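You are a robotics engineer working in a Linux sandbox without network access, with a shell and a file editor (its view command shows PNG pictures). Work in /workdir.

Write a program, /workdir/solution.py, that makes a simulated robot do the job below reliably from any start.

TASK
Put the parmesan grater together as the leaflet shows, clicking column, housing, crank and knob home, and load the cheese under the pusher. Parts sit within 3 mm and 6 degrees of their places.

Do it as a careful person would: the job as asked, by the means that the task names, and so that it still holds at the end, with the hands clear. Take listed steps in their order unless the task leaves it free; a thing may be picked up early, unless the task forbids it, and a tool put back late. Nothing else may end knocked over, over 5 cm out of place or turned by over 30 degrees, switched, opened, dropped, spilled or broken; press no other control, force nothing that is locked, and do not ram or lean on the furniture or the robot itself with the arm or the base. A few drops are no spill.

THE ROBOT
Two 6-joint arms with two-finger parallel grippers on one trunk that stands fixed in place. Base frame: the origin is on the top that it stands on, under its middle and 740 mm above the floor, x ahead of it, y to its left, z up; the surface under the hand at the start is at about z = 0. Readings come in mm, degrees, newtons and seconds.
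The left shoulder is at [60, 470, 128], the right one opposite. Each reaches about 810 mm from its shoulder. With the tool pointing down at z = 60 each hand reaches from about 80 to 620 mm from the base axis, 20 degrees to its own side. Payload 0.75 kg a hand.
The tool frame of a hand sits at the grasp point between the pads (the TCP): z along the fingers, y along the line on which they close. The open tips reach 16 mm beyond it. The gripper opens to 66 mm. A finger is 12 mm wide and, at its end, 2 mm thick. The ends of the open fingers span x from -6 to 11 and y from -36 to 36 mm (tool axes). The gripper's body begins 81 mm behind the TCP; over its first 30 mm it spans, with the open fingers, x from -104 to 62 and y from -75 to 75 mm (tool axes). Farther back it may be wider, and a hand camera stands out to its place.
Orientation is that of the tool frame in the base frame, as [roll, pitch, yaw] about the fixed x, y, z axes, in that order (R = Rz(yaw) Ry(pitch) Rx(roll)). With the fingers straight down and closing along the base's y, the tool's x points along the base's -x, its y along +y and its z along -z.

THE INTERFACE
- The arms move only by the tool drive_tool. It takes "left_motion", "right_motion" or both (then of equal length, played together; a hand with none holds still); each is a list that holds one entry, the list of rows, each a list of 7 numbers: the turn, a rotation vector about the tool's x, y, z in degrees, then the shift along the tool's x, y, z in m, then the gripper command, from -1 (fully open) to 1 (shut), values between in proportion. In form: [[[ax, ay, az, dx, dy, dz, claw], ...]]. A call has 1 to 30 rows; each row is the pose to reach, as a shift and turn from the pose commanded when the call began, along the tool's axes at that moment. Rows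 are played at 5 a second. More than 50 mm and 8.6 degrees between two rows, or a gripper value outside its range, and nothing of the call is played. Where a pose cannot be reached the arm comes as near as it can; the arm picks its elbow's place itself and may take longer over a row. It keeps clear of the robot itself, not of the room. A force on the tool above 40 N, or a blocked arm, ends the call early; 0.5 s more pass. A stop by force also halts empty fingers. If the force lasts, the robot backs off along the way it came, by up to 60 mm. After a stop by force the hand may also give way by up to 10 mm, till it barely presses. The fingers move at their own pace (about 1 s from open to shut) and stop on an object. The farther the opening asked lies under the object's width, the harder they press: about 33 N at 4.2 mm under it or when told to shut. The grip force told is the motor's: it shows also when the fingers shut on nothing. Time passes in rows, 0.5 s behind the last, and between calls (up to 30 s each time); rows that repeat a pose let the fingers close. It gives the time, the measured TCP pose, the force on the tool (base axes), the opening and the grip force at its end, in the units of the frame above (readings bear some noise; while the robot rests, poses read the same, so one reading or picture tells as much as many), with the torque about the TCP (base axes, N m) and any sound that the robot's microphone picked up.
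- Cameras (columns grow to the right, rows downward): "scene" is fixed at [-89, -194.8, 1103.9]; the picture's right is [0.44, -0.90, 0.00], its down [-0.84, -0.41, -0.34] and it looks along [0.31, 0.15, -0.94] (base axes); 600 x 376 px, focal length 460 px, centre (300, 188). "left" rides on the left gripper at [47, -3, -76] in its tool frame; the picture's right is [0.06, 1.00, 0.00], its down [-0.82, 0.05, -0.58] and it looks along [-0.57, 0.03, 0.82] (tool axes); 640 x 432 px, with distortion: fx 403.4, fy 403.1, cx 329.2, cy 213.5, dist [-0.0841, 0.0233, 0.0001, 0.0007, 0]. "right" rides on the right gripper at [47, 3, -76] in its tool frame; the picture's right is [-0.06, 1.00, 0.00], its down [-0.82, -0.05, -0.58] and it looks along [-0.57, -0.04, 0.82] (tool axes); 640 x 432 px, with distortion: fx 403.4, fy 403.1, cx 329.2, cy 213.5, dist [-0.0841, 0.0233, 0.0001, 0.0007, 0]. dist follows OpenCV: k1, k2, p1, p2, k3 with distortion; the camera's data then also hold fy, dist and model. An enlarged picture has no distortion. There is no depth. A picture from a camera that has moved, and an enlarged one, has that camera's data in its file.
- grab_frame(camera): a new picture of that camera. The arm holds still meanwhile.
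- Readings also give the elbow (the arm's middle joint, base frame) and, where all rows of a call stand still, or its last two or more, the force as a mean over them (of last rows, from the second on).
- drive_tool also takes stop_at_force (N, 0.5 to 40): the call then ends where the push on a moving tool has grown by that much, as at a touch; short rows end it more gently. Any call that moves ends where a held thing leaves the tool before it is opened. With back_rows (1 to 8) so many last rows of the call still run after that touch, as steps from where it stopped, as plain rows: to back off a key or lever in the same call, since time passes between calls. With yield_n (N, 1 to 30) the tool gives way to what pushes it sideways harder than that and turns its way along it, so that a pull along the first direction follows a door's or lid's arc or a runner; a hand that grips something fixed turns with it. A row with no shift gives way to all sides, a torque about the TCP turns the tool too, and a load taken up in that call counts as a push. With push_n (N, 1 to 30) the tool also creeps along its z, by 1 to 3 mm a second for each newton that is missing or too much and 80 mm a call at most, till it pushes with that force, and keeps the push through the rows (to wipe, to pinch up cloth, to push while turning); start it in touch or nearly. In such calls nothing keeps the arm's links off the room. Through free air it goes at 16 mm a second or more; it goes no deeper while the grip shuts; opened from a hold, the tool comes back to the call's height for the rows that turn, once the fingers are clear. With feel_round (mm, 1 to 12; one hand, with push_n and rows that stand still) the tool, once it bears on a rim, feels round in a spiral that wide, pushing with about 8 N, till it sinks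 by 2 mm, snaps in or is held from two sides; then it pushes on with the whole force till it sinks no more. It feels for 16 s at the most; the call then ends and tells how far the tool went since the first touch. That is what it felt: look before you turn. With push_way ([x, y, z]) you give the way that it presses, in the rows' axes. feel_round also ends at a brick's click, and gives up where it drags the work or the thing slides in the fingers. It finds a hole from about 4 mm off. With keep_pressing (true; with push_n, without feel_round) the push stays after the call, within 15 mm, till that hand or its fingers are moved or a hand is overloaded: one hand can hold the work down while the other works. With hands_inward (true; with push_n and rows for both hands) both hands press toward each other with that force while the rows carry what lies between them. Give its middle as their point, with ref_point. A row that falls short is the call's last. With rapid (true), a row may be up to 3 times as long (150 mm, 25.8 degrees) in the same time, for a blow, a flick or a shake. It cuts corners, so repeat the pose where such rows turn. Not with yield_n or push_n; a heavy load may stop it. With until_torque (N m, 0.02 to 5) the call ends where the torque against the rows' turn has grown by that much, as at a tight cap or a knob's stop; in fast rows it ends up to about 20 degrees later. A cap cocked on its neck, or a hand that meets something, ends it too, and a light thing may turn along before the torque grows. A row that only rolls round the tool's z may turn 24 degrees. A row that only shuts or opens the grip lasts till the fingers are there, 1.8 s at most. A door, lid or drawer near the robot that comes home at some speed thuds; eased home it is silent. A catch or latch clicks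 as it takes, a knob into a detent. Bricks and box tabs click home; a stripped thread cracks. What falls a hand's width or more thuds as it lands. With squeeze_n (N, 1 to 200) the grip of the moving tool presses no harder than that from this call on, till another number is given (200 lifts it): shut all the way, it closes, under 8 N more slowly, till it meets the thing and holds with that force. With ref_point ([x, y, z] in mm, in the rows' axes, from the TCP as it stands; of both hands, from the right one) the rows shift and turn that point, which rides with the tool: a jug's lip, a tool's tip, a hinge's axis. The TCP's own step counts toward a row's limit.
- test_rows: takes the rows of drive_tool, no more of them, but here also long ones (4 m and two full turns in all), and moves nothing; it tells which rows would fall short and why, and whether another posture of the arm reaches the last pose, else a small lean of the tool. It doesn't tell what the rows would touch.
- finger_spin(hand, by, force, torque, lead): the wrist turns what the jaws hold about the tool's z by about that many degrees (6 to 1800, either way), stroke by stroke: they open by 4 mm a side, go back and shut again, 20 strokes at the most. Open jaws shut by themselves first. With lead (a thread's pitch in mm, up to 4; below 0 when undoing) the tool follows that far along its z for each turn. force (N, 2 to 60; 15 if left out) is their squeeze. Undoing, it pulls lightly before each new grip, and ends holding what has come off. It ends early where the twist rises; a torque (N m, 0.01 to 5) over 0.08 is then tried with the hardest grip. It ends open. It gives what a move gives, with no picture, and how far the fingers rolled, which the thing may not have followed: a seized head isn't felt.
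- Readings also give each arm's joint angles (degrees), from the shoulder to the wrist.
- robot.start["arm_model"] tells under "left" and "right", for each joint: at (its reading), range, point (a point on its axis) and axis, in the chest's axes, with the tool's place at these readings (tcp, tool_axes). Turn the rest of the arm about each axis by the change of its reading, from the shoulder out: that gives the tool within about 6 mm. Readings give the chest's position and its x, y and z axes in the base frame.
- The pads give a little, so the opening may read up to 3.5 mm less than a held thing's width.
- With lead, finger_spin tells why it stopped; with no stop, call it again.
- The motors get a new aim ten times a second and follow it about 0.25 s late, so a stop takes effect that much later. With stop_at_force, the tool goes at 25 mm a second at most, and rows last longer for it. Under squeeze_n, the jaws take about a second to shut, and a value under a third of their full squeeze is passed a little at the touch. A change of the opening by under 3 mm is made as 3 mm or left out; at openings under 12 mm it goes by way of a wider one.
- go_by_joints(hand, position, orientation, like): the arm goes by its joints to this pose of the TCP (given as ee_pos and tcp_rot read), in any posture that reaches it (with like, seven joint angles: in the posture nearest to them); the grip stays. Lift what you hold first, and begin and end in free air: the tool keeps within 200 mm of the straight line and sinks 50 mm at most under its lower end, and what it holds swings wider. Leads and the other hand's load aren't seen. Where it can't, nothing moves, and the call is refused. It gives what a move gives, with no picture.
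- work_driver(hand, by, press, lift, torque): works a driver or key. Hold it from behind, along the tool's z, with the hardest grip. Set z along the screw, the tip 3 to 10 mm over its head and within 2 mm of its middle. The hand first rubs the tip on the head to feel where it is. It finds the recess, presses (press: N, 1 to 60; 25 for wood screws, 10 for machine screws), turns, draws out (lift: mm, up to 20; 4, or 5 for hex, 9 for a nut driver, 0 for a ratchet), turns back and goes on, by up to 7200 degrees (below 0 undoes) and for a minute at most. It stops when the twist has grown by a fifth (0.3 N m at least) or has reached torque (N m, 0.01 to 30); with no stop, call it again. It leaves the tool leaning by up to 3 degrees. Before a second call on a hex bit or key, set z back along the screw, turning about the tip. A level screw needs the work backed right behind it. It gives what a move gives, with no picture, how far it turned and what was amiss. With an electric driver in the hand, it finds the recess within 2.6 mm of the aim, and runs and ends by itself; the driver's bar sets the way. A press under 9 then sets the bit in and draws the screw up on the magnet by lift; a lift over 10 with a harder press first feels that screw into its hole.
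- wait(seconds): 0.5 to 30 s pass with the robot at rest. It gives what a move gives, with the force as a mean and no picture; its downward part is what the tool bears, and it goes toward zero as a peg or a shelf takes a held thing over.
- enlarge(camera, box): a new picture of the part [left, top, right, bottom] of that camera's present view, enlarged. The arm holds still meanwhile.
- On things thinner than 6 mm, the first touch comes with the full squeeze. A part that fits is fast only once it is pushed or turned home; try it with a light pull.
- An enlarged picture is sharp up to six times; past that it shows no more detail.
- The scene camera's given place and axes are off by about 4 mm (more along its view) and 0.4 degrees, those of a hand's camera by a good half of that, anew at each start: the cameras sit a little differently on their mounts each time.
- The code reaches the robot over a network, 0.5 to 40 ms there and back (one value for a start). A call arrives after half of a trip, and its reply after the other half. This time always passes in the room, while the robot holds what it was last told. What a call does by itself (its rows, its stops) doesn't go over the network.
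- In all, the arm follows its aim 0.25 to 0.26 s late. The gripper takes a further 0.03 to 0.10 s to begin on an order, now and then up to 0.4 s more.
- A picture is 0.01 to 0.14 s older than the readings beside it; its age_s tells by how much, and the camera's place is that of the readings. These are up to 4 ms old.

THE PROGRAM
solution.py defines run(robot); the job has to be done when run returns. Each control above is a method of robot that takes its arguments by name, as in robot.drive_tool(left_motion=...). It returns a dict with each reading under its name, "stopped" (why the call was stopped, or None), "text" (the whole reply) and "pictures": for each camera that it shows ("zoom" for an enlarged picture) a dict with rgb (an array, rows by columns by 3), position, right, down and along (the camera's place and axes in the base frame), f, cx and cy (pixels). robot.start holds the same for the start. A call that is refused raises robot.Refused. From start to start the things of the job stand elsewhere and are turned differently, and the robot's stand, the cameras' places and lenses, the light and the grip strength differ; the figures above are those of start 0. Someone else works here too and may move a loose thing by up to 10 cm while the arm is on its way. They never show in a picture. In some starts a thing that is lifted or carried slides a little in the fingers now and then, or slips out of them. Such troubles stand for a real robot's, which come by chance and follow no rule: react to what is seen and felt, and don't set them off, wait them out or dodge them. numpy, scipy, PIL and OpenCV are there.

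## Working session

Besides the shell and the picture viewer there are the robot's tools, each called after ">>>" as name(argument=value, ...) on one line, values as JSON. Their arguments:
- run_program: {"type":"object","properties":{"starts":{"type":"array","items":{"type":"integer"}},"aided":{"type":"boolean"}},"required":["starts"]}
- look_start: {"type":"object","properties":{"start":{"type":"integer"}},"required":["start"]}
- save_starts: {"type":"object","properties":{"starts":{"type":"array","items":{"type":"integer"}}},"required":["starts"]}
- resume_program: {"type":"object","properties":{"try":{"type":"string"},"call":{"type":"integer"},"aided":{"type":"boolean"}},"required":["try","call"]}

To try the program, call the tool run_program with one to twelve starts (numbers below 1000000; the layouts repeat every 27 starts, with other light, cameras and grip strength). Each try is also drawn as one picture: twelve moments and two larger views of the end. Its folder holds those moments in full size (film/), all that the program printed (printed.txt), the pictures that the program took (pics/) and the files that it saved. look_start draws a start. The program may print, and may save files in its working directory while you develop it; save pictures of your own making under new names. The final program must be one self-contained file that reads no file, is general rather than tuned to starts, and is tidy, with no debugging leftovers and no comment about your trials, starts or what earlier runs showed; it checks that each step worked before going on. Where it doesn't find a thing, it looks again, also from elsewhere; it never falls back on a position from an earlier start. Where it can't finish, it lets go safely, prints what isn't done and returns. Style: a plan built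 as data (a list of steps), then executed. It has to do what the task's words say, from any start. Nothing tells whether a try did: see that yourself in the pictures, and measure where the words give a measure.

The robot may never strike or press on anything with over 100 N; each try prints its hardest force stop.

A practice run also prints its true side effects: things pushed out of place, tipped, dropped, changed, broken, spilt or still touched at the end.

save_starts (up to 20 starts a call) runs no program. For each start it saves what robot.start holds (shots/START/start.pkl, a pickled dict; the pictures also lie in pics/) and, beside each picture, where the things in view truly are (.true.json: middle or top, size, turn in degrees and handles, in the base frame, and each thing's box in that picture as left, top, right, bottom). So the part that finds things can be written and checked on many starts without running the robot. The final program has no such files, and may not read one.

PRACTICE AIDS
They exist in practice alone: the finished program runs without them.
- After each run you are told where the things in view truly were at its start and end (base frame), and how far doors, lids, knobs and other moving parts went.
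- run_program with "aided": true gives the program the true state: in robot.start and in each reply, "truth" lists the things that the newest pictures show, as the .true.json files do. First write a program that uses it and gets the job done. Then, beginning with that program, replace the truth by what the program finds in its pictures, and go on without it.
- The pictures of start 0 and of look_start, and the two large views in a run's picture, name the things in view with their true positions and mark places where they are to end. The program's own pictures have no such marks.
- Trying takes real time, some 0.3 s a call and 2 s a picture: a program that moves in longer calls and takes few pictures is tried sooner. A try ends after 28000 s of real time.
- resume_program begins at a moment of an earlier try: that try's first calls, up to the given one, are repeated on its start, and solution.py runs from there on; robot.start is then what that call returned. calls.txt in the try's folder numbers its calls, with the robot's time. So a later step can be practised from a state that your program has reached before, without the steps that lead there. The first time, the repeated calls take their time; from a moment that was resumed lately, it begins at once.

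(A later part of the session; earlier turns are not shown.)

View /workdir/pics/m.png

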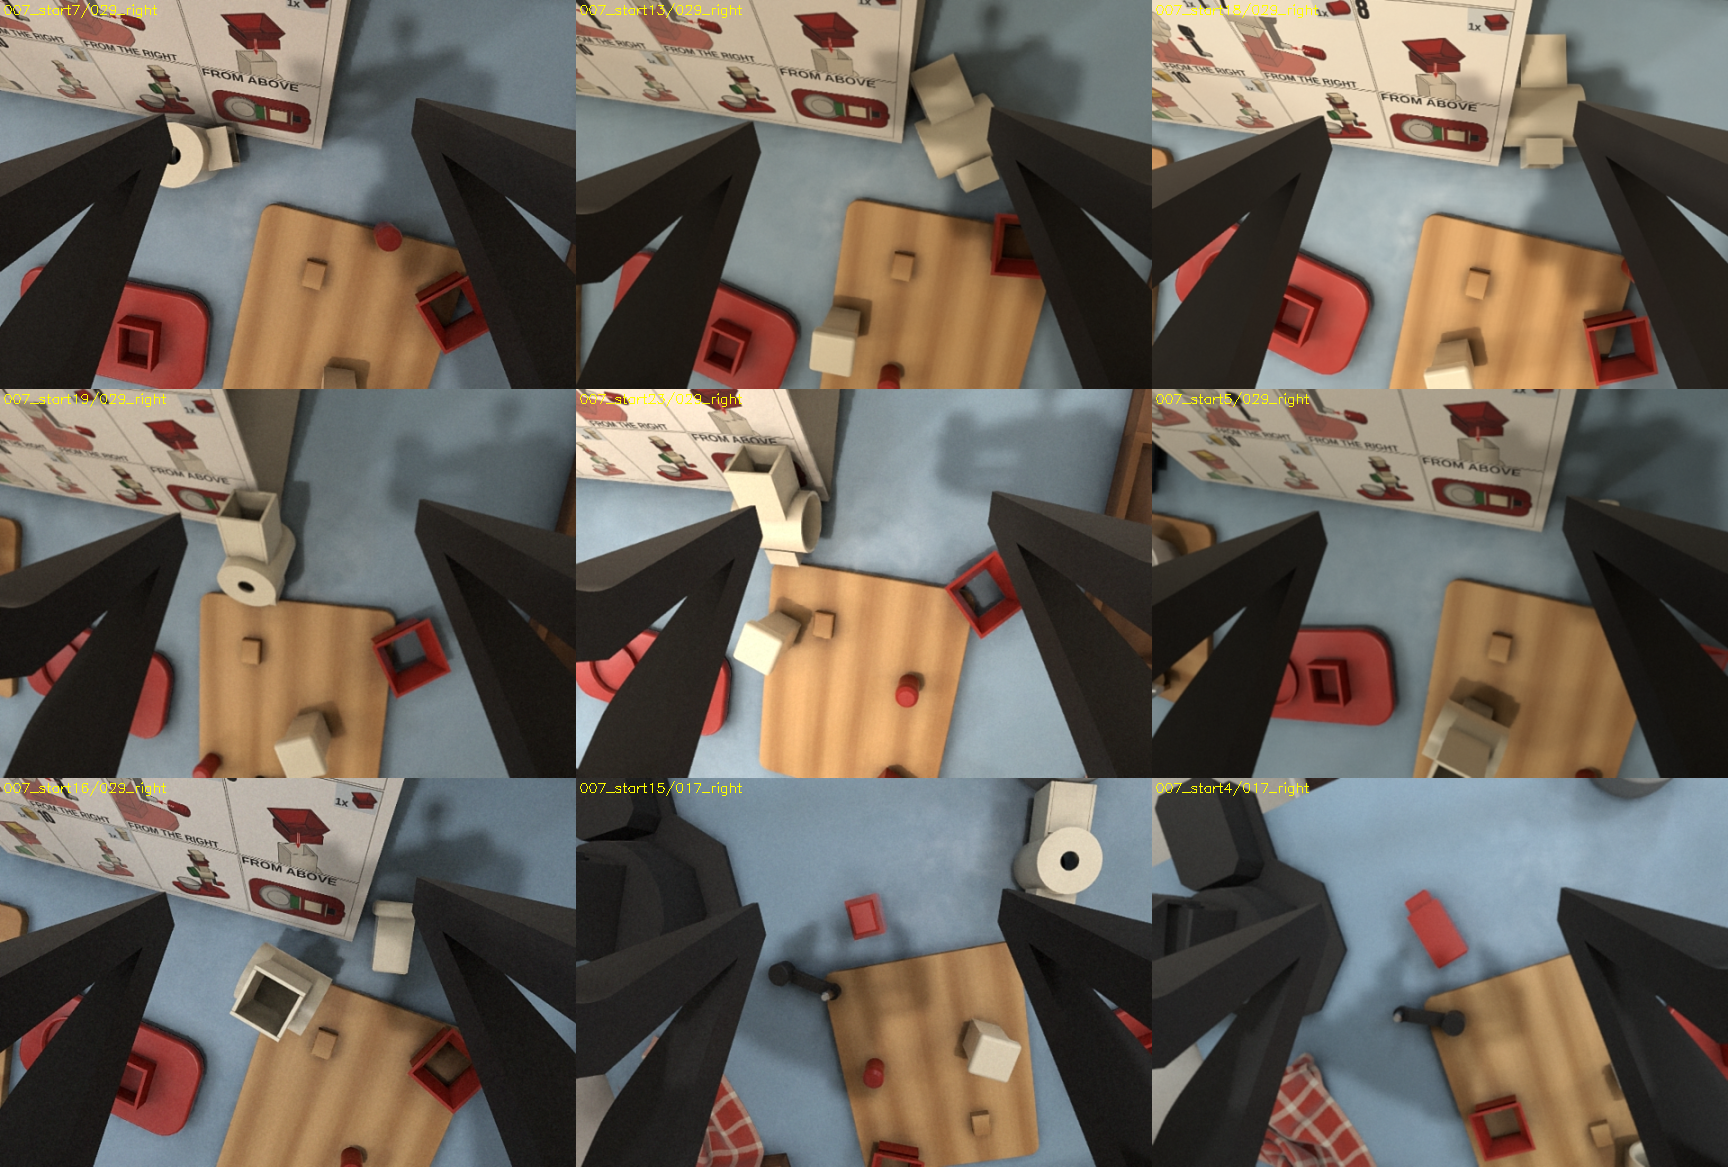

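```bash
cd /workdir && ls -la . dev runs && cat dev/kin.py dev/shape.py
```

```text
.:
total 40
drwxr-xr-x  7 agent agent 4096 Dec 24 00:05 .
drwxr-xr-x 22 root  root  4096 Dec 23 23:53 ..
drwxr-xr-x  2 agent agent 4096 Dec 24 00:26 dev
drwxr-xr-x  2 agent agent 4096 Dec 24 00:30 pics
drwxr-xr-x 19 agent agent 4096 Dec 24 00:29 runs
drwxr-xr-x 32 agent agent 4096 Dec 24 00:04 shots
-rw-r--r--  1 agent agent 8923 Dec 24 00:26 solution.py
drwxr-xr-x  3 agent agent 4096 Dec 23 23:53 start0

dev:
total 108
drwxr-xr-x 2 agent agent  4096 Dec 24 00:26 .
drwxr-xr-x 7 agent agent  4096 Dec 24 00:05 ..
-rw-r--r-- 1 agent agent  5477 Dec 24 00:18 ba.py
-rw-r--r-- 1 agent agent 14680 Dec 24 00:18 ba005.pkl
-rw-r--r-- 1 agent agent   819 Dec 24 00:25 cal0.pkl
-rw-r--r-- 1 agent agent  3064 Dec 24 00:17 dv.py
-rw-r--r-- 1 agent agent  4902 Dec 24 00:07 kin.py
-rw-r--r-- 1 agent agent   608 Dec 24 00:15 loglib.py
-rw-r--r-- 1 agent agent   846 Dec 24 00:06 mont.py
-rw-r--r-- 1 agent agent  3488 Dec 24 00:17 pshapes.py
-rw-r--r-- 1 agent agent  5029 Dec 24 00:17 shape.py
-rw-r--r-- 1 agent agent   599 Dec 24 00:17 t1.py
-rw-r--r-- 1 agent agent  1820 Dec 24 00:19 t2.py
-rw-r--r-- 1 agent agent  1228 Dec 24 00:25 t3.py
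-rw-r--r-- 1 agent agent  2468 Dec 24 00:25 t4.py
-rw-r--r-- 1 agent agent  1034 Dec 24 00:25 t5.py
-rw-r--r-- 1 agent agent  2625 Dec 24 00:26 t6.py
-rw-r--r-- 1 agent agent  1977 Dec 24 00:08 x1.py
-rw-r--r-- 1 agent agent  1991 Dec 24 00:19 x2.py
-rw-r--r-- 1 agent agent   694 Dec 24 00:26 x3.py
-rw-r--r-- 1 agent agent  3327 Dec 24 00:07 xbase.py

runs:
total 76
drwxr-xr-x 19 agent agent 4096 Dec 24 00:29 .
drwxr-xr-x  7 agent agent 4096 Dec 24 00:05 ..
drwxr-xr-x  4 agent agent 4096 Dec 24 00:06 003_start8
drwxr-xr-x  4 agent agent 4096 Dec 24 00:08 004_start0
drwxr-xr-x  4 agent agent 4096 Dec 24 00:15 005_start0
drwxr-xr-x  4 agent agent 4096 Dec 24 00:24 006_start0
drwxr-xr-x  4 agent agent 4096 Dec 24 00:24 006_start9
drwxr-xr-x  4 agent agent 4096 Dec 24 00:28 007_start1
drwxr-xr-x  4 agent agent 4096 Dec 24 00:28 007_start13
drwxr-xr-x  4 agent agent 4096 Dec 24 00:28 007_start14
drwxr-xr-x  4 agent agent 4096 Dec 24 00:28 007_start15
drwxr-xr-x  4 agent agent 4096 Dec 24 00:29 007_start16
drwxr-xr-x  4 agent agent 4096 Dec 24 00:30 007_start18
drwxr-xr-x  4 agent agent 4096 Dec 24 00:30 007_start19
drwxr-xr-x  4 agent agent 4096 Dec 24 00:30 007_start23
drwxr-xr-x  4 agent agent 4096 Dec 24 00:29 007_start3
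drwxr-xr-x  4 agent agent 4096 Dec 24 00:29 007_start4
drwxr-xr-x  4 agent agent 4096 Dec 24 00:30 007_start5
drwxr-xr-x  4 agent agent 4096 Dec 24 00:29 007_start7
import itertools
import math

import cv2
import numpy as np
from scipy import ndimage
from scipy.spatial.transform import Rotation

# ----------------------------------------------------------------------------------------------
# Poses (4 x 4, millimetres and degrees) and the arms' kinematics
# ----------------------------------------------------------------------------------------------
X, Y, Z = np.eye(3)
SIDE = {"left": 1.0, "right": -1.0}
OTHER = {"left": "right", "right": "left"}
UPPER_ARM, FOREARM, HAND_LENGTH = np.array([59.55, 0.0, 300.0]), 300.0, 199.8
JOINT_LOW = np.array([-175.0, -104.0, 2.0, -175.0, -105.0, -175.0])
JOINT_HIGH = np.array([175.0, 70.0, 178.0, 175.0, 126.0, 175.0])


def unit(v):
    v = np.asarray(v, float)
    return v / np.maximum(np.linalg.norm(v, axis=-1, keepdims=True), 1e-12)


def norm(v):
    return float(np.linalg.norm(v))


def turn(vector):
    """Rotation matrix of a rotation vector in degrees."""
    return cv2.Rodrigues(np.radians(np.asarray(vector, float)))[0]


def turn_vector(matrix):
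    return Rotation.from_matrix(matrix[:3, :3]).as_rotvec(degrees=True)


def pose(rotation=None, at=(0, 0, 0)):
    result = np.eye(4)
    if rotation is not None:
        result[:3, :3] = rotation
    result[:3, 3] = at
    return result


def shift(*vector):
    return pose(None, np.ravel(vector))


def spin(vector):
    return pose(turn(vector))


def inverse(t):
    return pose(t[:3, :3].T, -t[:3, :3].T @ t[:3, 3])


def apply(t, points):
    return np.asarray(points, float) @ t[:3, :3].T + t[:3, 3]


def angle_between(a, b):
    return math.degrees(math.acos(max(-1.0, min(1.0, float(np.dot(unit(a), unit(b)))))))


def gap(a, b, point=(0, 0, 0)):
    """Distance (at a point of the body) and angle between two poses."""
    cosine = (np.sum(a[:3, :3] * b[:3, :3]) - 1) / 2
    return norm(apply(a, point) - apply(b, point)), math.degrees(math.acos(max(-1, min(1, cosine))))


def blend(a, b, share):
    step = turn_vector(a[:3, :3].T @ b[:3, :3])
    return pose(a[:3, :3] @ turn(step * share), a[:3, 3] + share * (b[:3, 3] - a[:3, 3]))


def frame(z, y, at=(0, 0, 0)):
    """The pose with this z axis whose y axis lies nearest to y."""
    z = unit(z)
    x = unit(np.cross(y, z))
    return pose(np.column_stack([x, np.cross(z, x), z]), at)


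def about_y(degrees):
    c, s = math.cos(math.radians(degrees)), math.sin(math.radians(degrees))
    return np.array([[c, 0, s], [0, 1, 0], [-s, 0, c]])


def about_z(degrees):
    c, s = math.cos(math.radians(degrees)), math.sin(math.radians(degrees))
    return np.array([[c, -s, 0], [s, c, 0], [0, 0, 1]])


def shoulder(hand):
    return np.array([60.0, 470.0 * SIDE[hand], 128.0])


def arm_chain(hand, q):
    """Elbow, wrist, tool pose and the six joint axes at joint angles q."""
    sign = -SIDE[hand]
    waist = about_z(sign * q[0])
    fore = waist @ about_y(q[1] + q[2])
    rolled = fore @ about_z(sign * q[3])
    tool = rolled @ about_y(q[4]) @ about_z(sign * q[5])
    elbow = shoulder(hand) + waist @ about_y(q[1]) @ UPPER_ARM
    wrist = elbow + FOREARM * fore[:, 2]
    axes = np.array([sign * Z, waist[:, 1], waist[:, 1], sign * fore[:, 2], rolled[:, 1],
                     sign * tool[:, 2]])
    return elbow, wrist, pose(tool, wrist + HAND_LENGTH * tool[:, 2]), axes


def tool_pose(hand, q):
    return arm_chain(hand, q)[2]


def jacobian(hand, q):
    """Shift (mm) and turn (degrees) of the tool, in base axes, for a degree of each joint."""
    elbow, wrist, tool, axes = arm_chain(hand, q)
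    pivots = np.array([shoulder(hand), shoulder(hand), elbow, wrist, wrist, wrist])
    return np.vstack([np.radians(np.cross(axes, tool[:3, 3] - pivots)).T, axes.T])


def postures(hand, tool, margin=3.0):
    """All joint angles, elbow up, that reach the tool pose with this margin to the joints' ends."""
    sign = -SIDE[hand]
    reach = tool[:3, 3] - HAND_LENGTH * tool[:3, 2] - shoulder(hand)
    upper, span = norm(UPPER_ARM), norm(reach)
    bend = (span ** 2 - upper ** 2 - FOREARM ** 2) / (2 * upper * FOREARM)
    if not -0.95 < bend < 0.985:
        return []
    bend = math.acos(bend)
    lean = (math.atan2(math.hypot(reach[0], reach[1]), reach[2])
            - math.atan2(FOREARM * math.sin(bend), upper + FOREARM * math.cos(bend)))
    crook = math.atan2(UPPER_ARM[0], UPPER_ARM[2])
    yaw, q2, q3 = np.degrees([math.atan2(reach[1], reach[0]), lean - crook, bend + crook])
    m = (about_z(yaw) @ about_y(q2 + q3)).T @ tool[:3, :3]
    found = []
    for flip in (1, -1):
        q4 = math.atan2(flip * m[1, 2], flip * m[0, 2])
        q5 = flip * math.acos(max(-1.0, min(1.0, m[2, 2])))
        q6 = math.atan2(flip * m[2, 1], -flip * m[2, 0])
        q = np.array([sign * yaw, q2, q3, *np.degrees([sign * q4, q5, sign * q6])])
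        if np.all(q > JOINT_LOW + margin) and np.all(q < JOINT_HIGH - margin):
            found.append(q)
    return found


# ----------------------------------------------------------------------------------------------
# Shapes: solids lofted through rings, and the edges of them that an eye sees
# ----------------------------------------------------------------------------------------------
def oblong(half_x, half_y, z, corner=0.0, steps=6):
    """A level ring: a rectangle, with rounded corners if a radius is given."""
    points = []
    for quarter, (sx, sy) in enumerate([(1, 1), (-1, 1), (-1, -1), (1, -1)]):
        for a in (quarter + np.linspace(0, 1, steps + 1 if corner else 1)) * math.pi / 2:
            points.append([sx * (half_x - corner) + corner * math.cos(a),
                           sy * (half_y - corner) + corner * math.sin(a), z])
    return np.array(points)


def circles(*profile, sides=40):
    a = np.arange(sides) * 2 * math.pi / sides
    return [np.column_stack([r * np.cos(a), r * np.sin(a), np.full(sides, z)]) for r, z in profile]


def squares(*profile):
    return [oblong(half, half, z) for half, z in profile]


def loft(rings, place=np.eye(4), soft=(), tube=False):
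    """Quads through the rings (up the outside, down the inside); soft rings show no crease."""
    hard = [i not in soft for i in range(len(rings))]
    if not tube:
        rings = [0 * rings[0] + rings[0].mean(0), *rings, 0 * rings[-1] + rings[-1].mean(0)]
        hard = [False, *hard, False]
    v = apply(place, np.array(rings))
    beside, above = np.roll(v, -1, 1), np.roll(v, -1, 0)
    across = np.roll(above, -1, 1)
    normals = unit(np.cross(across - v, above - beside))
    bands, rims = (slice(None), slice(None)) if tube else (slice(0, -1), slice(1, -1))
    quads = np.stack([v, beside, across, above], 2)[bands].reshape(-1, 4, 3)
    round_edges = np.stack([v, beside, normals, np.roll(normals, 1, 0)], 2)[rims]
    long_edges = np.stack([v, above, normals, np.roll(normals, 1, 1)], 2)[bands]
    hard = np.concatenate([np.repeat(hard[rims], v.shape[1]), np.ones(len(quads), bool)])
    return quads, np.concatenate([round_edges, long_edges]).reshape(-1, 4, 3), hard


def sphere_points(count):
    i = np.arange(count) + 0.5
    z, a = 1 - 2 * i / count, math.pi * (1 + 5 ** 0.5) * i
    return np.column_stack([np.sqrt(1 - z * z) * np.cos(a), np.sqrt(1 - z * z) * np.sin(a), z])


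def thin(count, most):
    """Indices of at most so many items, evenly spread."""
    return np.linspace(0, count - 1, min(count, most)).astype(int)


class Shape:
    """A union of lofts with points sampled along its edges."""

    def __init__(self, *lofts, spacing=1.5):
        self.quads, edges, hard = (np.concatenate(item) for item in zip(*lofts))
        q = self.quads
        self.normals = unit(np.cross(q[:, 2] - q[:, 0], q[:, 3] - q[:, 1]))
        self.levels = np.sum(self.normals * q.mean(1), 1)
        self.corners = np.unique(q.reshape(-1, 3).round(3), axis=0)
        self.middle = (self.corners.min(0) + self.corners.max(0)) / 2
        self.radius = np.linalg.norm(self.corners - self.middle, axis=1).max()
        bend = np.sum(edges[:, 2] * edges[:, 3], 1)
        lengths = np.linalg.norm(edges[:, 1] - edges[:, 0], axis=1) * (bend < 0.99995)
        ends = np.cumsum(lengths)
        run = np.arange(spacing / 2, ends[-1], spacing)
        i = np.searchsorted(ends, run)
        share = ((ends[i] - run) / lengths[i])[:, None]
        self.dev = (i, share)  # DEV
        self.points = edges[i, 0] * share + edges[i, 1] * (1 - share)
        self.tangents = unit(edges[i, 1] - edges[i, 0])
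        self.faces = edges[i, 2:]
        self.face_levels = np.einsum("nkj,nj->nk", self.faces, self.points)
        self.creased = hard[i] & (bend[i] < 0.88)

    def hides(self, eye, points, depth=0.15):
        """Which points lie behind this shape, seen from the eye (all in the shape's frame)."""
        hidden = np.zeros(len(points), bool)
        rays = points - eye
        near = np.linalg.norm(np.cross(unit(rays), self.middle - eye), axis=1) < self.radius
        if near.any():
            front = self.normals @ eye > self.levels
            q = (self.quads[front] - eye).astype(np.float32)
            walls, rays = np.cross(q, np.roll(q, -1, 1)), rays[near].astype(np.float32)
            behind = points[near] @ self.normals[front].T < self.levels[front] - depth
            for k in range(4):
                behind &= rays @ walls[:, k].T <= 0
            hidden[near] = behind.any(1)
        return hidden

    def edges(self, eye, most):
        """Visible edge points, tangents (tangent x ray points outward) and which are outline."""
        facing = self.faces @ eye > self.face_levels
        outline = facing[:, 0] != facing[:, 1]
        i = np.flatnonzero(outline | (self.creased & facing[:, 0]))
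        i = i[thin(len(i), most)]
        i = i[~self.hides(eye, self.points[i])]
        outward = np.cross(self.tangents[i], self.points[i] - eye)
        flip = np.where(np.sum(outward * self.faces[i].sum(1), 1) < 0, -1.0, 1.0)
        return i, self.tangents[i] * flip[:, None], outline[i]
```

```bash
cd /workdir && cat dev/pshapes.py dev/dv.py dev/loglib.py dev/mont.py dev/xbase.py dev/x3.py
```

```text
# parametric shapes for measuring
def slab(hx,hy,c,z0,z1,r0,r1,steps=6):
    R=[]
    for a in (0,30,60,90):
        i=r0*(1-math.sin(math.radians(a))); R.append(oblong(hx-i,hy-i,z0+r0*(1-math.cos(math.radians(a))),c-i,steps))
    for a in (90,60,30,0):
        i=r1*(1-math.sin(math.radians(a))); R.append(oblong(hx-i,hy-i,z1-r1*(1-math.cos(math.radians(a))),c-i,steps))
    return R
class D(dict): __getattr__=dict.__getitem__
PAR={
'base':D(hx=115,hy=60,c=30,z0=3,z1=18,r1=2.5,r0=0.5,rx=-42,ro=36,ri=33,rz=23,sx=45,sox=20,soy=24,six=16,siy=20,sz=38),
'column':D(hx=15,hy=19,z1=68,tx=10.5,ty=14.5,z2=79,ux=8.5,uy=12.5,z3=82),
'housing':D(fx=15,fy=19,az=44,r=28,ri=23.5,x0=-33,x1=35,rh=8,co=22,ci=19,top=118),
'drum':D(rc=26,ri=20,zc=22,r=22,z1=81,r2=20,z2=84,rs=7,z3=102,r3=5.5,z4=104),
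'hopper':D(so=25.5,si=23,sz=14,no=22,ni=19,to=30,ti=27,top=32),
'pusher':D(h=16.5,z1=56,c=21,top=66,cr=4,r=2.5),
'cheese':D(h=15.5,top=31,cr=1.5,r=1.0),
'crank':D(r=13,z=21,r2=12,z2=22,L=62,rb=9,zb=9,aw=7,az=8,rp=4.5,zp=25,rq=3.2,zq=27),
'knob':D(r0=11,z1=20,r1=11.5,z2=24,r2=12.5,z3=29,r3=12,r4=8.5,top=33),
'bowl':D(r0=30,z1=6,r1=31,z2=22,r2=42,z3=46,r3=48,r4=47.5,top=47,r5=45,r6=26,z6=5),
'wide':D(hx=110,hy=135,c=15,top=12,r=1.5),
'small':D(hx=100,hy=135,c=15,top=12,r=1.5),
}
ALONG=spin([0,90,0])
BUILD={
'base':lambda p:[loft(slab(p.hx,p.hy,p.c,p.z0,p.z1,p.r0,p.r1),soft=range(8)),
   loft(circles((p.ro,p.z1),(p.ro,p.rz),(p.ri,p.rz),(p.ri,p.z1)),shift(p.rx,0,0),tube=True),
   loft([oblong(p.sox,p.soy,p.z1),oblong(p.sox,p.soy,p.sz),oblong(p.six,p.siy,p.sz),oblong(p.six,p.siy,p.z1)],shift(p.sx,0,0),tube=True)],
'column':lambda p:[loft([oblong(p.hx,p.hy,0),oblong(p.hx,p.hy,p.z1),oblong(p.tx,p.ty,p.z1),oblong(p.tx,p.ty,p.z2),oblong(p.ux,p.uy,p.z3)])],
'housing':lambda p:[loft([oblong(p.fx,p.fy,0),oblong(p.fx,p.fy,p.az-20)],soft=[1]),
   loft(circles((p.r,p.x0),(p.r,p.x1),(p.rh,p.x1),(p.rh,p.x1-4),(p.ri,p.x1-4),(p.ri,p.x0)),shift(0,0,p.az)@ALONG,tube=True,soft=[4]),
   loft(squares((p.co,p.az+17),(p.co,p.top),(p.ci,p.top),(p.ci,p.az+17)),tube=True,soft=[0,3])],
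'drum':lambda p:[loft(circles((p.ri,60),(p.ri,0),(p.rc,0),(p.rc,p.zc),(p.r,p.zc),(p.r,p.z1),(p.r2,p.z2),(p.rs,p.z2),(p.rs,p.z3),(p.r3,p.z4)),soft=[0])],
'hopper':lambda p:[loft(squares((p.so,0),(p.so,p.sz),(p.no,p.sz),(p.to,p.top),(p.ti,p.top),(p.ni,p.sz),(p.ni,p.sz-2),(p.si,p.sz-2),(p.si,0)),tube=True)],
'pusher':lambda p:[loft(squares((p.h,0),(p.h,p.z1))),loft(slab(p.c,p.c,p.cr,p.z1,p.top,p.r,p.r,4),soft=range(8))],
'cheese':lambda p:[loft(squares((p.h,0),(p.h,p.top)))],
'crank':lambda p:[loft(circles((p.r,0),(p.r,p.z),(p.r2,p.z2))),loft(circles((p.rb,0),(p.rb,p.zb),(p.rp,p.zb),(p.rp,p.zp),(p.rq,p.zq)),shift(p.L,0,0)),
   loft([oblong(p.L/2-7,p.aw,0),oblong(p.L/2-7,p.aw,p.az)],shift(p.L/2+2,0,0))],
'knob':lambda p:[loft(circles((p.r0,0),(p.r1,p.z1),(p.r2,p.z2),(p.r3,p.z3),(p.r4,p.top)),soft=[1,2])],
'bowl':lambda p:[loft(circles((p.r0,0),(p.r1,p.z1),(p.r2,p.z2),(p.r3,p.z3),(p.r4,p.top),(p.r5,p.top),(p.r2-3,p.z2+1),(p.r6,p.z6),sides=60),soft=[1,2,3,4,6])],
'wide':lambda p:[loft(slab(p.hx,p.hy,p.c,0,p.top,p.r,p.r),soft=range(8))],
'small':lambda p:[loft(slab(p.hx,p.hy,p.c,0,p.top,p.r,p.r),soft=range(8))],
}
TRUE={'grater base':'base','grater column':'column','grater housing':'housing','grating drum':'drum','grater hopper':'hopper','cheese pusher':'pusher','parmesan chunk':'cheese','grater crank':'crank','grater knob':'knob','cheese bowl':'bowl','wide parts board':'wide','small parts board':'small'}
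import sys,os
sys.path.insert(0,'/workdir/dev')
for f in ('kin','shape','pshapes'): exec(open(f'/workdir/dev/{f}.py').read())
from loglib import *
from mont import mont
np.set_printoptions(precision=2,suppress=True,linewidth=160)
def campose(p): return pose(Rotation.from_matrix(np.column_stack([p['right'],p['down'],p['along']])).as_matrix(),p['position'])
class DView:
    def __init__(s,p):
        im=rgb(p)['rgb'] if 'rgb' not in p else p['rgb']
        s.f=p['f']; s.c=np.array([p['cx'],p['cy']])-0.5
        if p.get('dist') is not None:
            K=np.array([[p['f'],0,s.c[0]],[0,p['fy'],s.c[1]],[0,0,1]]); K2=K.copy(); K2[1,1]=p['f']
            im=cv2.undistort(im,K,np.array(p['dist']),None,K2)
        s.im=im; s.T=campose(p); s.T0=s.T.copy()
    def grads(s):
        g=cv2.GaussianBlur(s.im.astype(np.float32),(0,0),0.9)
        k=(8*np.sqrt(cv2.blur(g.max(2),(7,7))/128+0.05))[...,None]
        return cv2.Sobel(g,cv2.CV_32F,1,0)/8,cv2.Sobel(g,cv2.CV_32F,0,1)/8
    def px(s,c): return s.f*c[...,:2]/c[...,2:]+s.c
    def fingers(s):
        m=(cv2.blur(s.im,(5,5)).max(2)<62).astype(np.uint8)
        n,lab=cv2.connectedComponents(m)
        keep=set(lab[-1,[0,-1]])|set(lab[-100,[0,-1]])
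        return cv2.dilate((np.isin(lab,list(keep-{0}))).astype(np.uint8),np.ones((15,15)))>0
def samples(v,n,S,P,most=400,mask=None):
    eye=apply(inverse(P[n]),v.T[:3,3]); i,t,o=S[n].edges(eye,most)
    W=apply(P[n],S[n].points[i]); c=apply(inverse(v.T),W); u=v.px(c)
    ok=(c[:,2]>20)&np.all((u>3)&(u<np.array(v.im.shape[1::-1])-4),1)
    if mask is not None: ok[ok]&=~mask[u[ok,1].astype(int),u[ok,0].astype(int)]
    for m in P:
        if m!=n and ok.any() and m not in('wide','small'): ok[ok]&=~S[m].hides(apply(inverse(P[m]),v.T[:3,3]),apply(inverse(P[m]),W[ok]),1.0)
    tc=t@(inverse(v.T)@P[n])[:3,:3].T
    nn=unit(np.cross(tc,c)[:,:2])
    return i[ok],W[ok],c[ok],u[ok],nn[ok],o[ok]
def peaks(G,u,nn,reach,K=3):
    d=np.arange(-reach-1,reach+2,dtype=np.float32)
    m=(u[:,None]+d[None,:,None]*nn[:,None]).astype(np.float32)
    gx,gy=(cv2.remap(g,m,None,cv2.INTER_LINEAR) for g in G)
    nx,ny=nn[:,0,None,None],nn[:,1,None,None]
    gn=np.linalg.norm(gx*nx+gy*ny,axis=2); gt=np.linalg.norm(gx*ny-gy*nx,axis=2)
    a,b,c=gn[:,:-2],gn[:,1:-1],gn[:,2:]
    st=np.where((b>a)&(b>=c),np.maximum(b-2*gt[:,1:-1]-0.8,0),0)
    off=d[1:-1]+0.5*(a-c)/np.minimum(a-2*b+c,-1e-6)
    k=np.argsort(-st,1)[:,:K]
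    st=np.take_along_axis(st,k,1); return np.where(st>0,np.take_along_axis(off,k,1),0),st/(st+3)
def draw(v,S,P,scale=1):
    im=cv2.resize(v.im[:,:,::-1],None,fx=scale,fy=scale,interpolation=cv2.INTER_CUBIC)
    for n in P:
        for x,y in (samples(v,n,S,P,900)[3]+0.5)*scale-0.5: cv2.circle(im,(int(x*16),int(y*16)),12,(0,255,0),-1,cv2.LINE_AA,4)
    return im
def truepose(t,S):
    n=TRUE[t['name']]; R=about_z(t['yaw'])
    if n=='drum': R=about_z(t['yaw'])@about_y(90)
    if n in('wide','small'): return pose(R,[*t['centre'][:2],0])
    T=pose(R,t['centre']-R@S[n].middle)
    if t['tilt']==0: T[2,3]=t['foot_top_z'][0]
    return T
import pickle,glob,cv2,os
def load(run):
    run=glob.glob(f'/workdir/runs/{run}*')[0] if not os.path.isdir(str(run)) else run
    L=pickle.load(open(run+'/log.pkl','rb'))
    F=[f for f in sorted(glob.glob(run+'/pics/*.png'),key=lambda f:int(os.path.basename(f).split('_')[0])) if not os.path.basename(f).startswith('000')]
    P=[(l,c,p) for l in L for c,p in l['pics'].items()]
    F=F[len(F)-len(P):]
    for (l,c,p),f in zip(P,F):
        assert f.endswith(c+'.png'),(f,c)
        p['file']=f; l['pic']=p
    return L
def rgb(p):
    p=dict(p); p['rgb']=cv2.imread(p['file'])[:,:,::-1].copy(); return p
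import sys, numpy as np, cv2
def mont(out, files, cols=3, scale=1.0, rot=False, label=True):
    ims=[]
    for f in files:
        im=cv2.imread(f) if isinstance(f,str) else f
        if rot: im=im[::-1,::-1].copy()
        if scale!=1: im=cv2.resize(im,None,fx=scale,fy=scale,interpolation=cv2.INTER_AREA if scale<1 else cv2.INTER_CUBIC)
        if label and isinstance(f,str): cv2.putText(im,'/'.join(f.split('/')[-3::2])[:-4],(3,14),0,0.45,(0,255,255),1)
        ims.append(im)
    h=max(i.shape[0] for i in ims); w=max(i.shape[1] for i in ims)
    rows=(len(ims)+cols-1)//cols
    M=np.zeros((rows*h,cols*w,3),np.uint8)
    for k,i in enumerate(ims): M[k//cols*h:k//cols*h+i.shape[0],k%cols*w:k%cols*w+i.shape[1]]=i
    cv2.imwrite(out,M)
if __name__=='__main__':
    a=sys.argv
    mont(a[1],a[4:],int(a[2]),abs(float(a[3])),float(a[3])<0)

import pickle, time
class Rig:
    def __init__(s, robot):
        s.robot=robot; s.last=robot.start; s.log=[]; s.n=0; s.truth={}
        s.note(robot.start)
        s.cmd={}; s.claw={h:-1 for h in SIDE}
        for h in SIDE:
            T=s.read(h); q=s.q(h)
            s.cmd[h]=T
    def note(s,r):
        for t in r.get('truth',[]): s.truth[t['name']]=t
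    def call(s,name,tag='',**kw):
        t=time.time(); r=getattr(s.robot,name)(**kw); s.n+=1
        if 'time' in r: s.last=r
        s.note(r)
        s.log.append(dict(n=s.n,name=name,tag=tag,kw=kw,real=time.time()-t,cmd={h:s.cmd[h].copy() for h in SIDE},q={h:s.q(h) for h in SIDE},tool={h:s.read(h) for h in SIDE},
            r={k:v for k,v in r.items() if k!='pictures'},pics={c:{k:v for k,v in p.items() if k!='rgb'} for c,p in r['pictures'].items()}))
        return r
    def save(s): pickle.dump(s.log,open('log.pkl','wb'))
    def q(s,h): return np.delete(np.array(s.last[h+'_joint angles'],float),2)
    def read(s,h): return pose(Rotation.from_euler('xyz',s.last[h+'_tcp_rot'],degrees=True).as_matrix(),s.last[h+'_ee_pos'])
    def joints(s,h,T,like=None):
        kw={}
        if like is not None: kw['like']=[float(v) for v in np.insert(like,2,0)]
        s.cmd[h]=T
        return s.call('go_by_joints',hand=h,position=T[:3,3].tolist(),orientation=Rotation.from_matrix(T[:3,:3]).as_euler('xyz',degrees=True).tolist(),**kw)
    def rows(s,h,poses,claw=None,**kw):
        if claw is not None: s.claw[h]=claw
        for i in range(0,len(poses),30):
            inv=inverse(s.cmd[h]); rows=[]
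            for T in poses[i:i+30]:
                D=inv@T; rows.append([*turn_vector(D).tolist(),*(D[:3,3]/1000).tolist(),float(s.claw[h])])
            s.cmd[h]=T
            r=s.call('drive_tool',**{h+'_motion':[rows]},**kw)
            if r['stopped']: print('STOP',s.n,r['stopped']); break
        return r
    def line(s,h,T,step=30,dstep=7,claw=None,hold=0,**kw):
        d,a=gap(s.cmd[h],T); n=max(1,math.ceil(max(d/step,a/dstep)))
        return s.rows(h,[blend(s.cmd[h],T,(i+1)/n) for i in range(n)]+[T]*hold,claw,**kw)
    def swing(s,h,T):
        q0=min(postures(h,s.cmd[h],-5),key=lambda q:np.abs(q-s.q(h)).sum())
        q1=[q for q in postures(h,T) if q[4]>0][0]
        for n in range(1,200):
            P=[s.cmd[h]]+[tool_pose(h,q0+(q1-q0)*(i+1)/n) for i in range(n)]
            G=np.array([gap(a,b) for a,b in zip(P,P[1:])])
            if G[:,0].max()<45 and G[:,1].max()<8.4: break
        return s.rows(h,P[1:]+[P[-1]])
    def zoom(s,cam,u,v,k,tag=''):
        W,H=(600,376) if cam=='scene' else (640,432)
        w,h=W/k/2,H/k/2
        u=min(max(u,w),W-w); v=min(max(v,h),H-h)
        return s.call('enlarge',tag,camera=cam,box=[int(round(x)) for x in (u-w,v-h,u+w,v+h)])['pictures']['zoom']
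    def grab(s,cam,tag=''): return s.call('grab_frame',tag,camera=cam)['pictures'][cam]
def campose(p): return pose(Rotation.from_matrix(np.column_stack([p['right'],p['down'],p['along']])).as_matrix(),p['position'])
def proj(p,P):
    c=apply(inverse(campose(p)),P); return p['f']*c[0]/c[2]+p['cx'],p['f']*c[1]/c[2]+p['cy']
def run(robot):
    R=Rig(robot)
    R.mount={h:inverse(R.read(h))@campose(robot.start['pictures'][h]) for h in SIDE} if robot.start.get('pictures',{}).get('left') else None
    try: main(R)
    finally: R.save()
SURVEY={'left':[[44,19,45,31,91,137],[56,-6,88,14,112,43],[74,-19,111,-45,110,-38],[39,4,73,-33,116,-102]],
'right':[[54,22,47,24,78,147],[60,-9,85,24,114,83],[29,10,64,40,114,67],[26,19,73,50,118,28],[15,-13,97,-24,73,-86],[57,-10,96,-44,89,-115],[28,12,65,0,72,-165]]}
PARK=[5,-15,90,0,100,0]
def main(R):
    pickle.dump({k:v for k,v in R.robot.start.items()},open('start.pkl','wb'))
    R.joints('right',tool_pose('right',PARK),PARK)
    for h in SIDE:
        for i,q in enumerate(SURVEY[h]):
            if i==0 and h=='left': R.joints(h,tool_pose(h,q),q)
            else: R.swing(h,tool_pose(h,q))
            R.grab(h,'survey')
        R.swing(h,tool_pose(h,PARK))
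    R.grab('scene')
```

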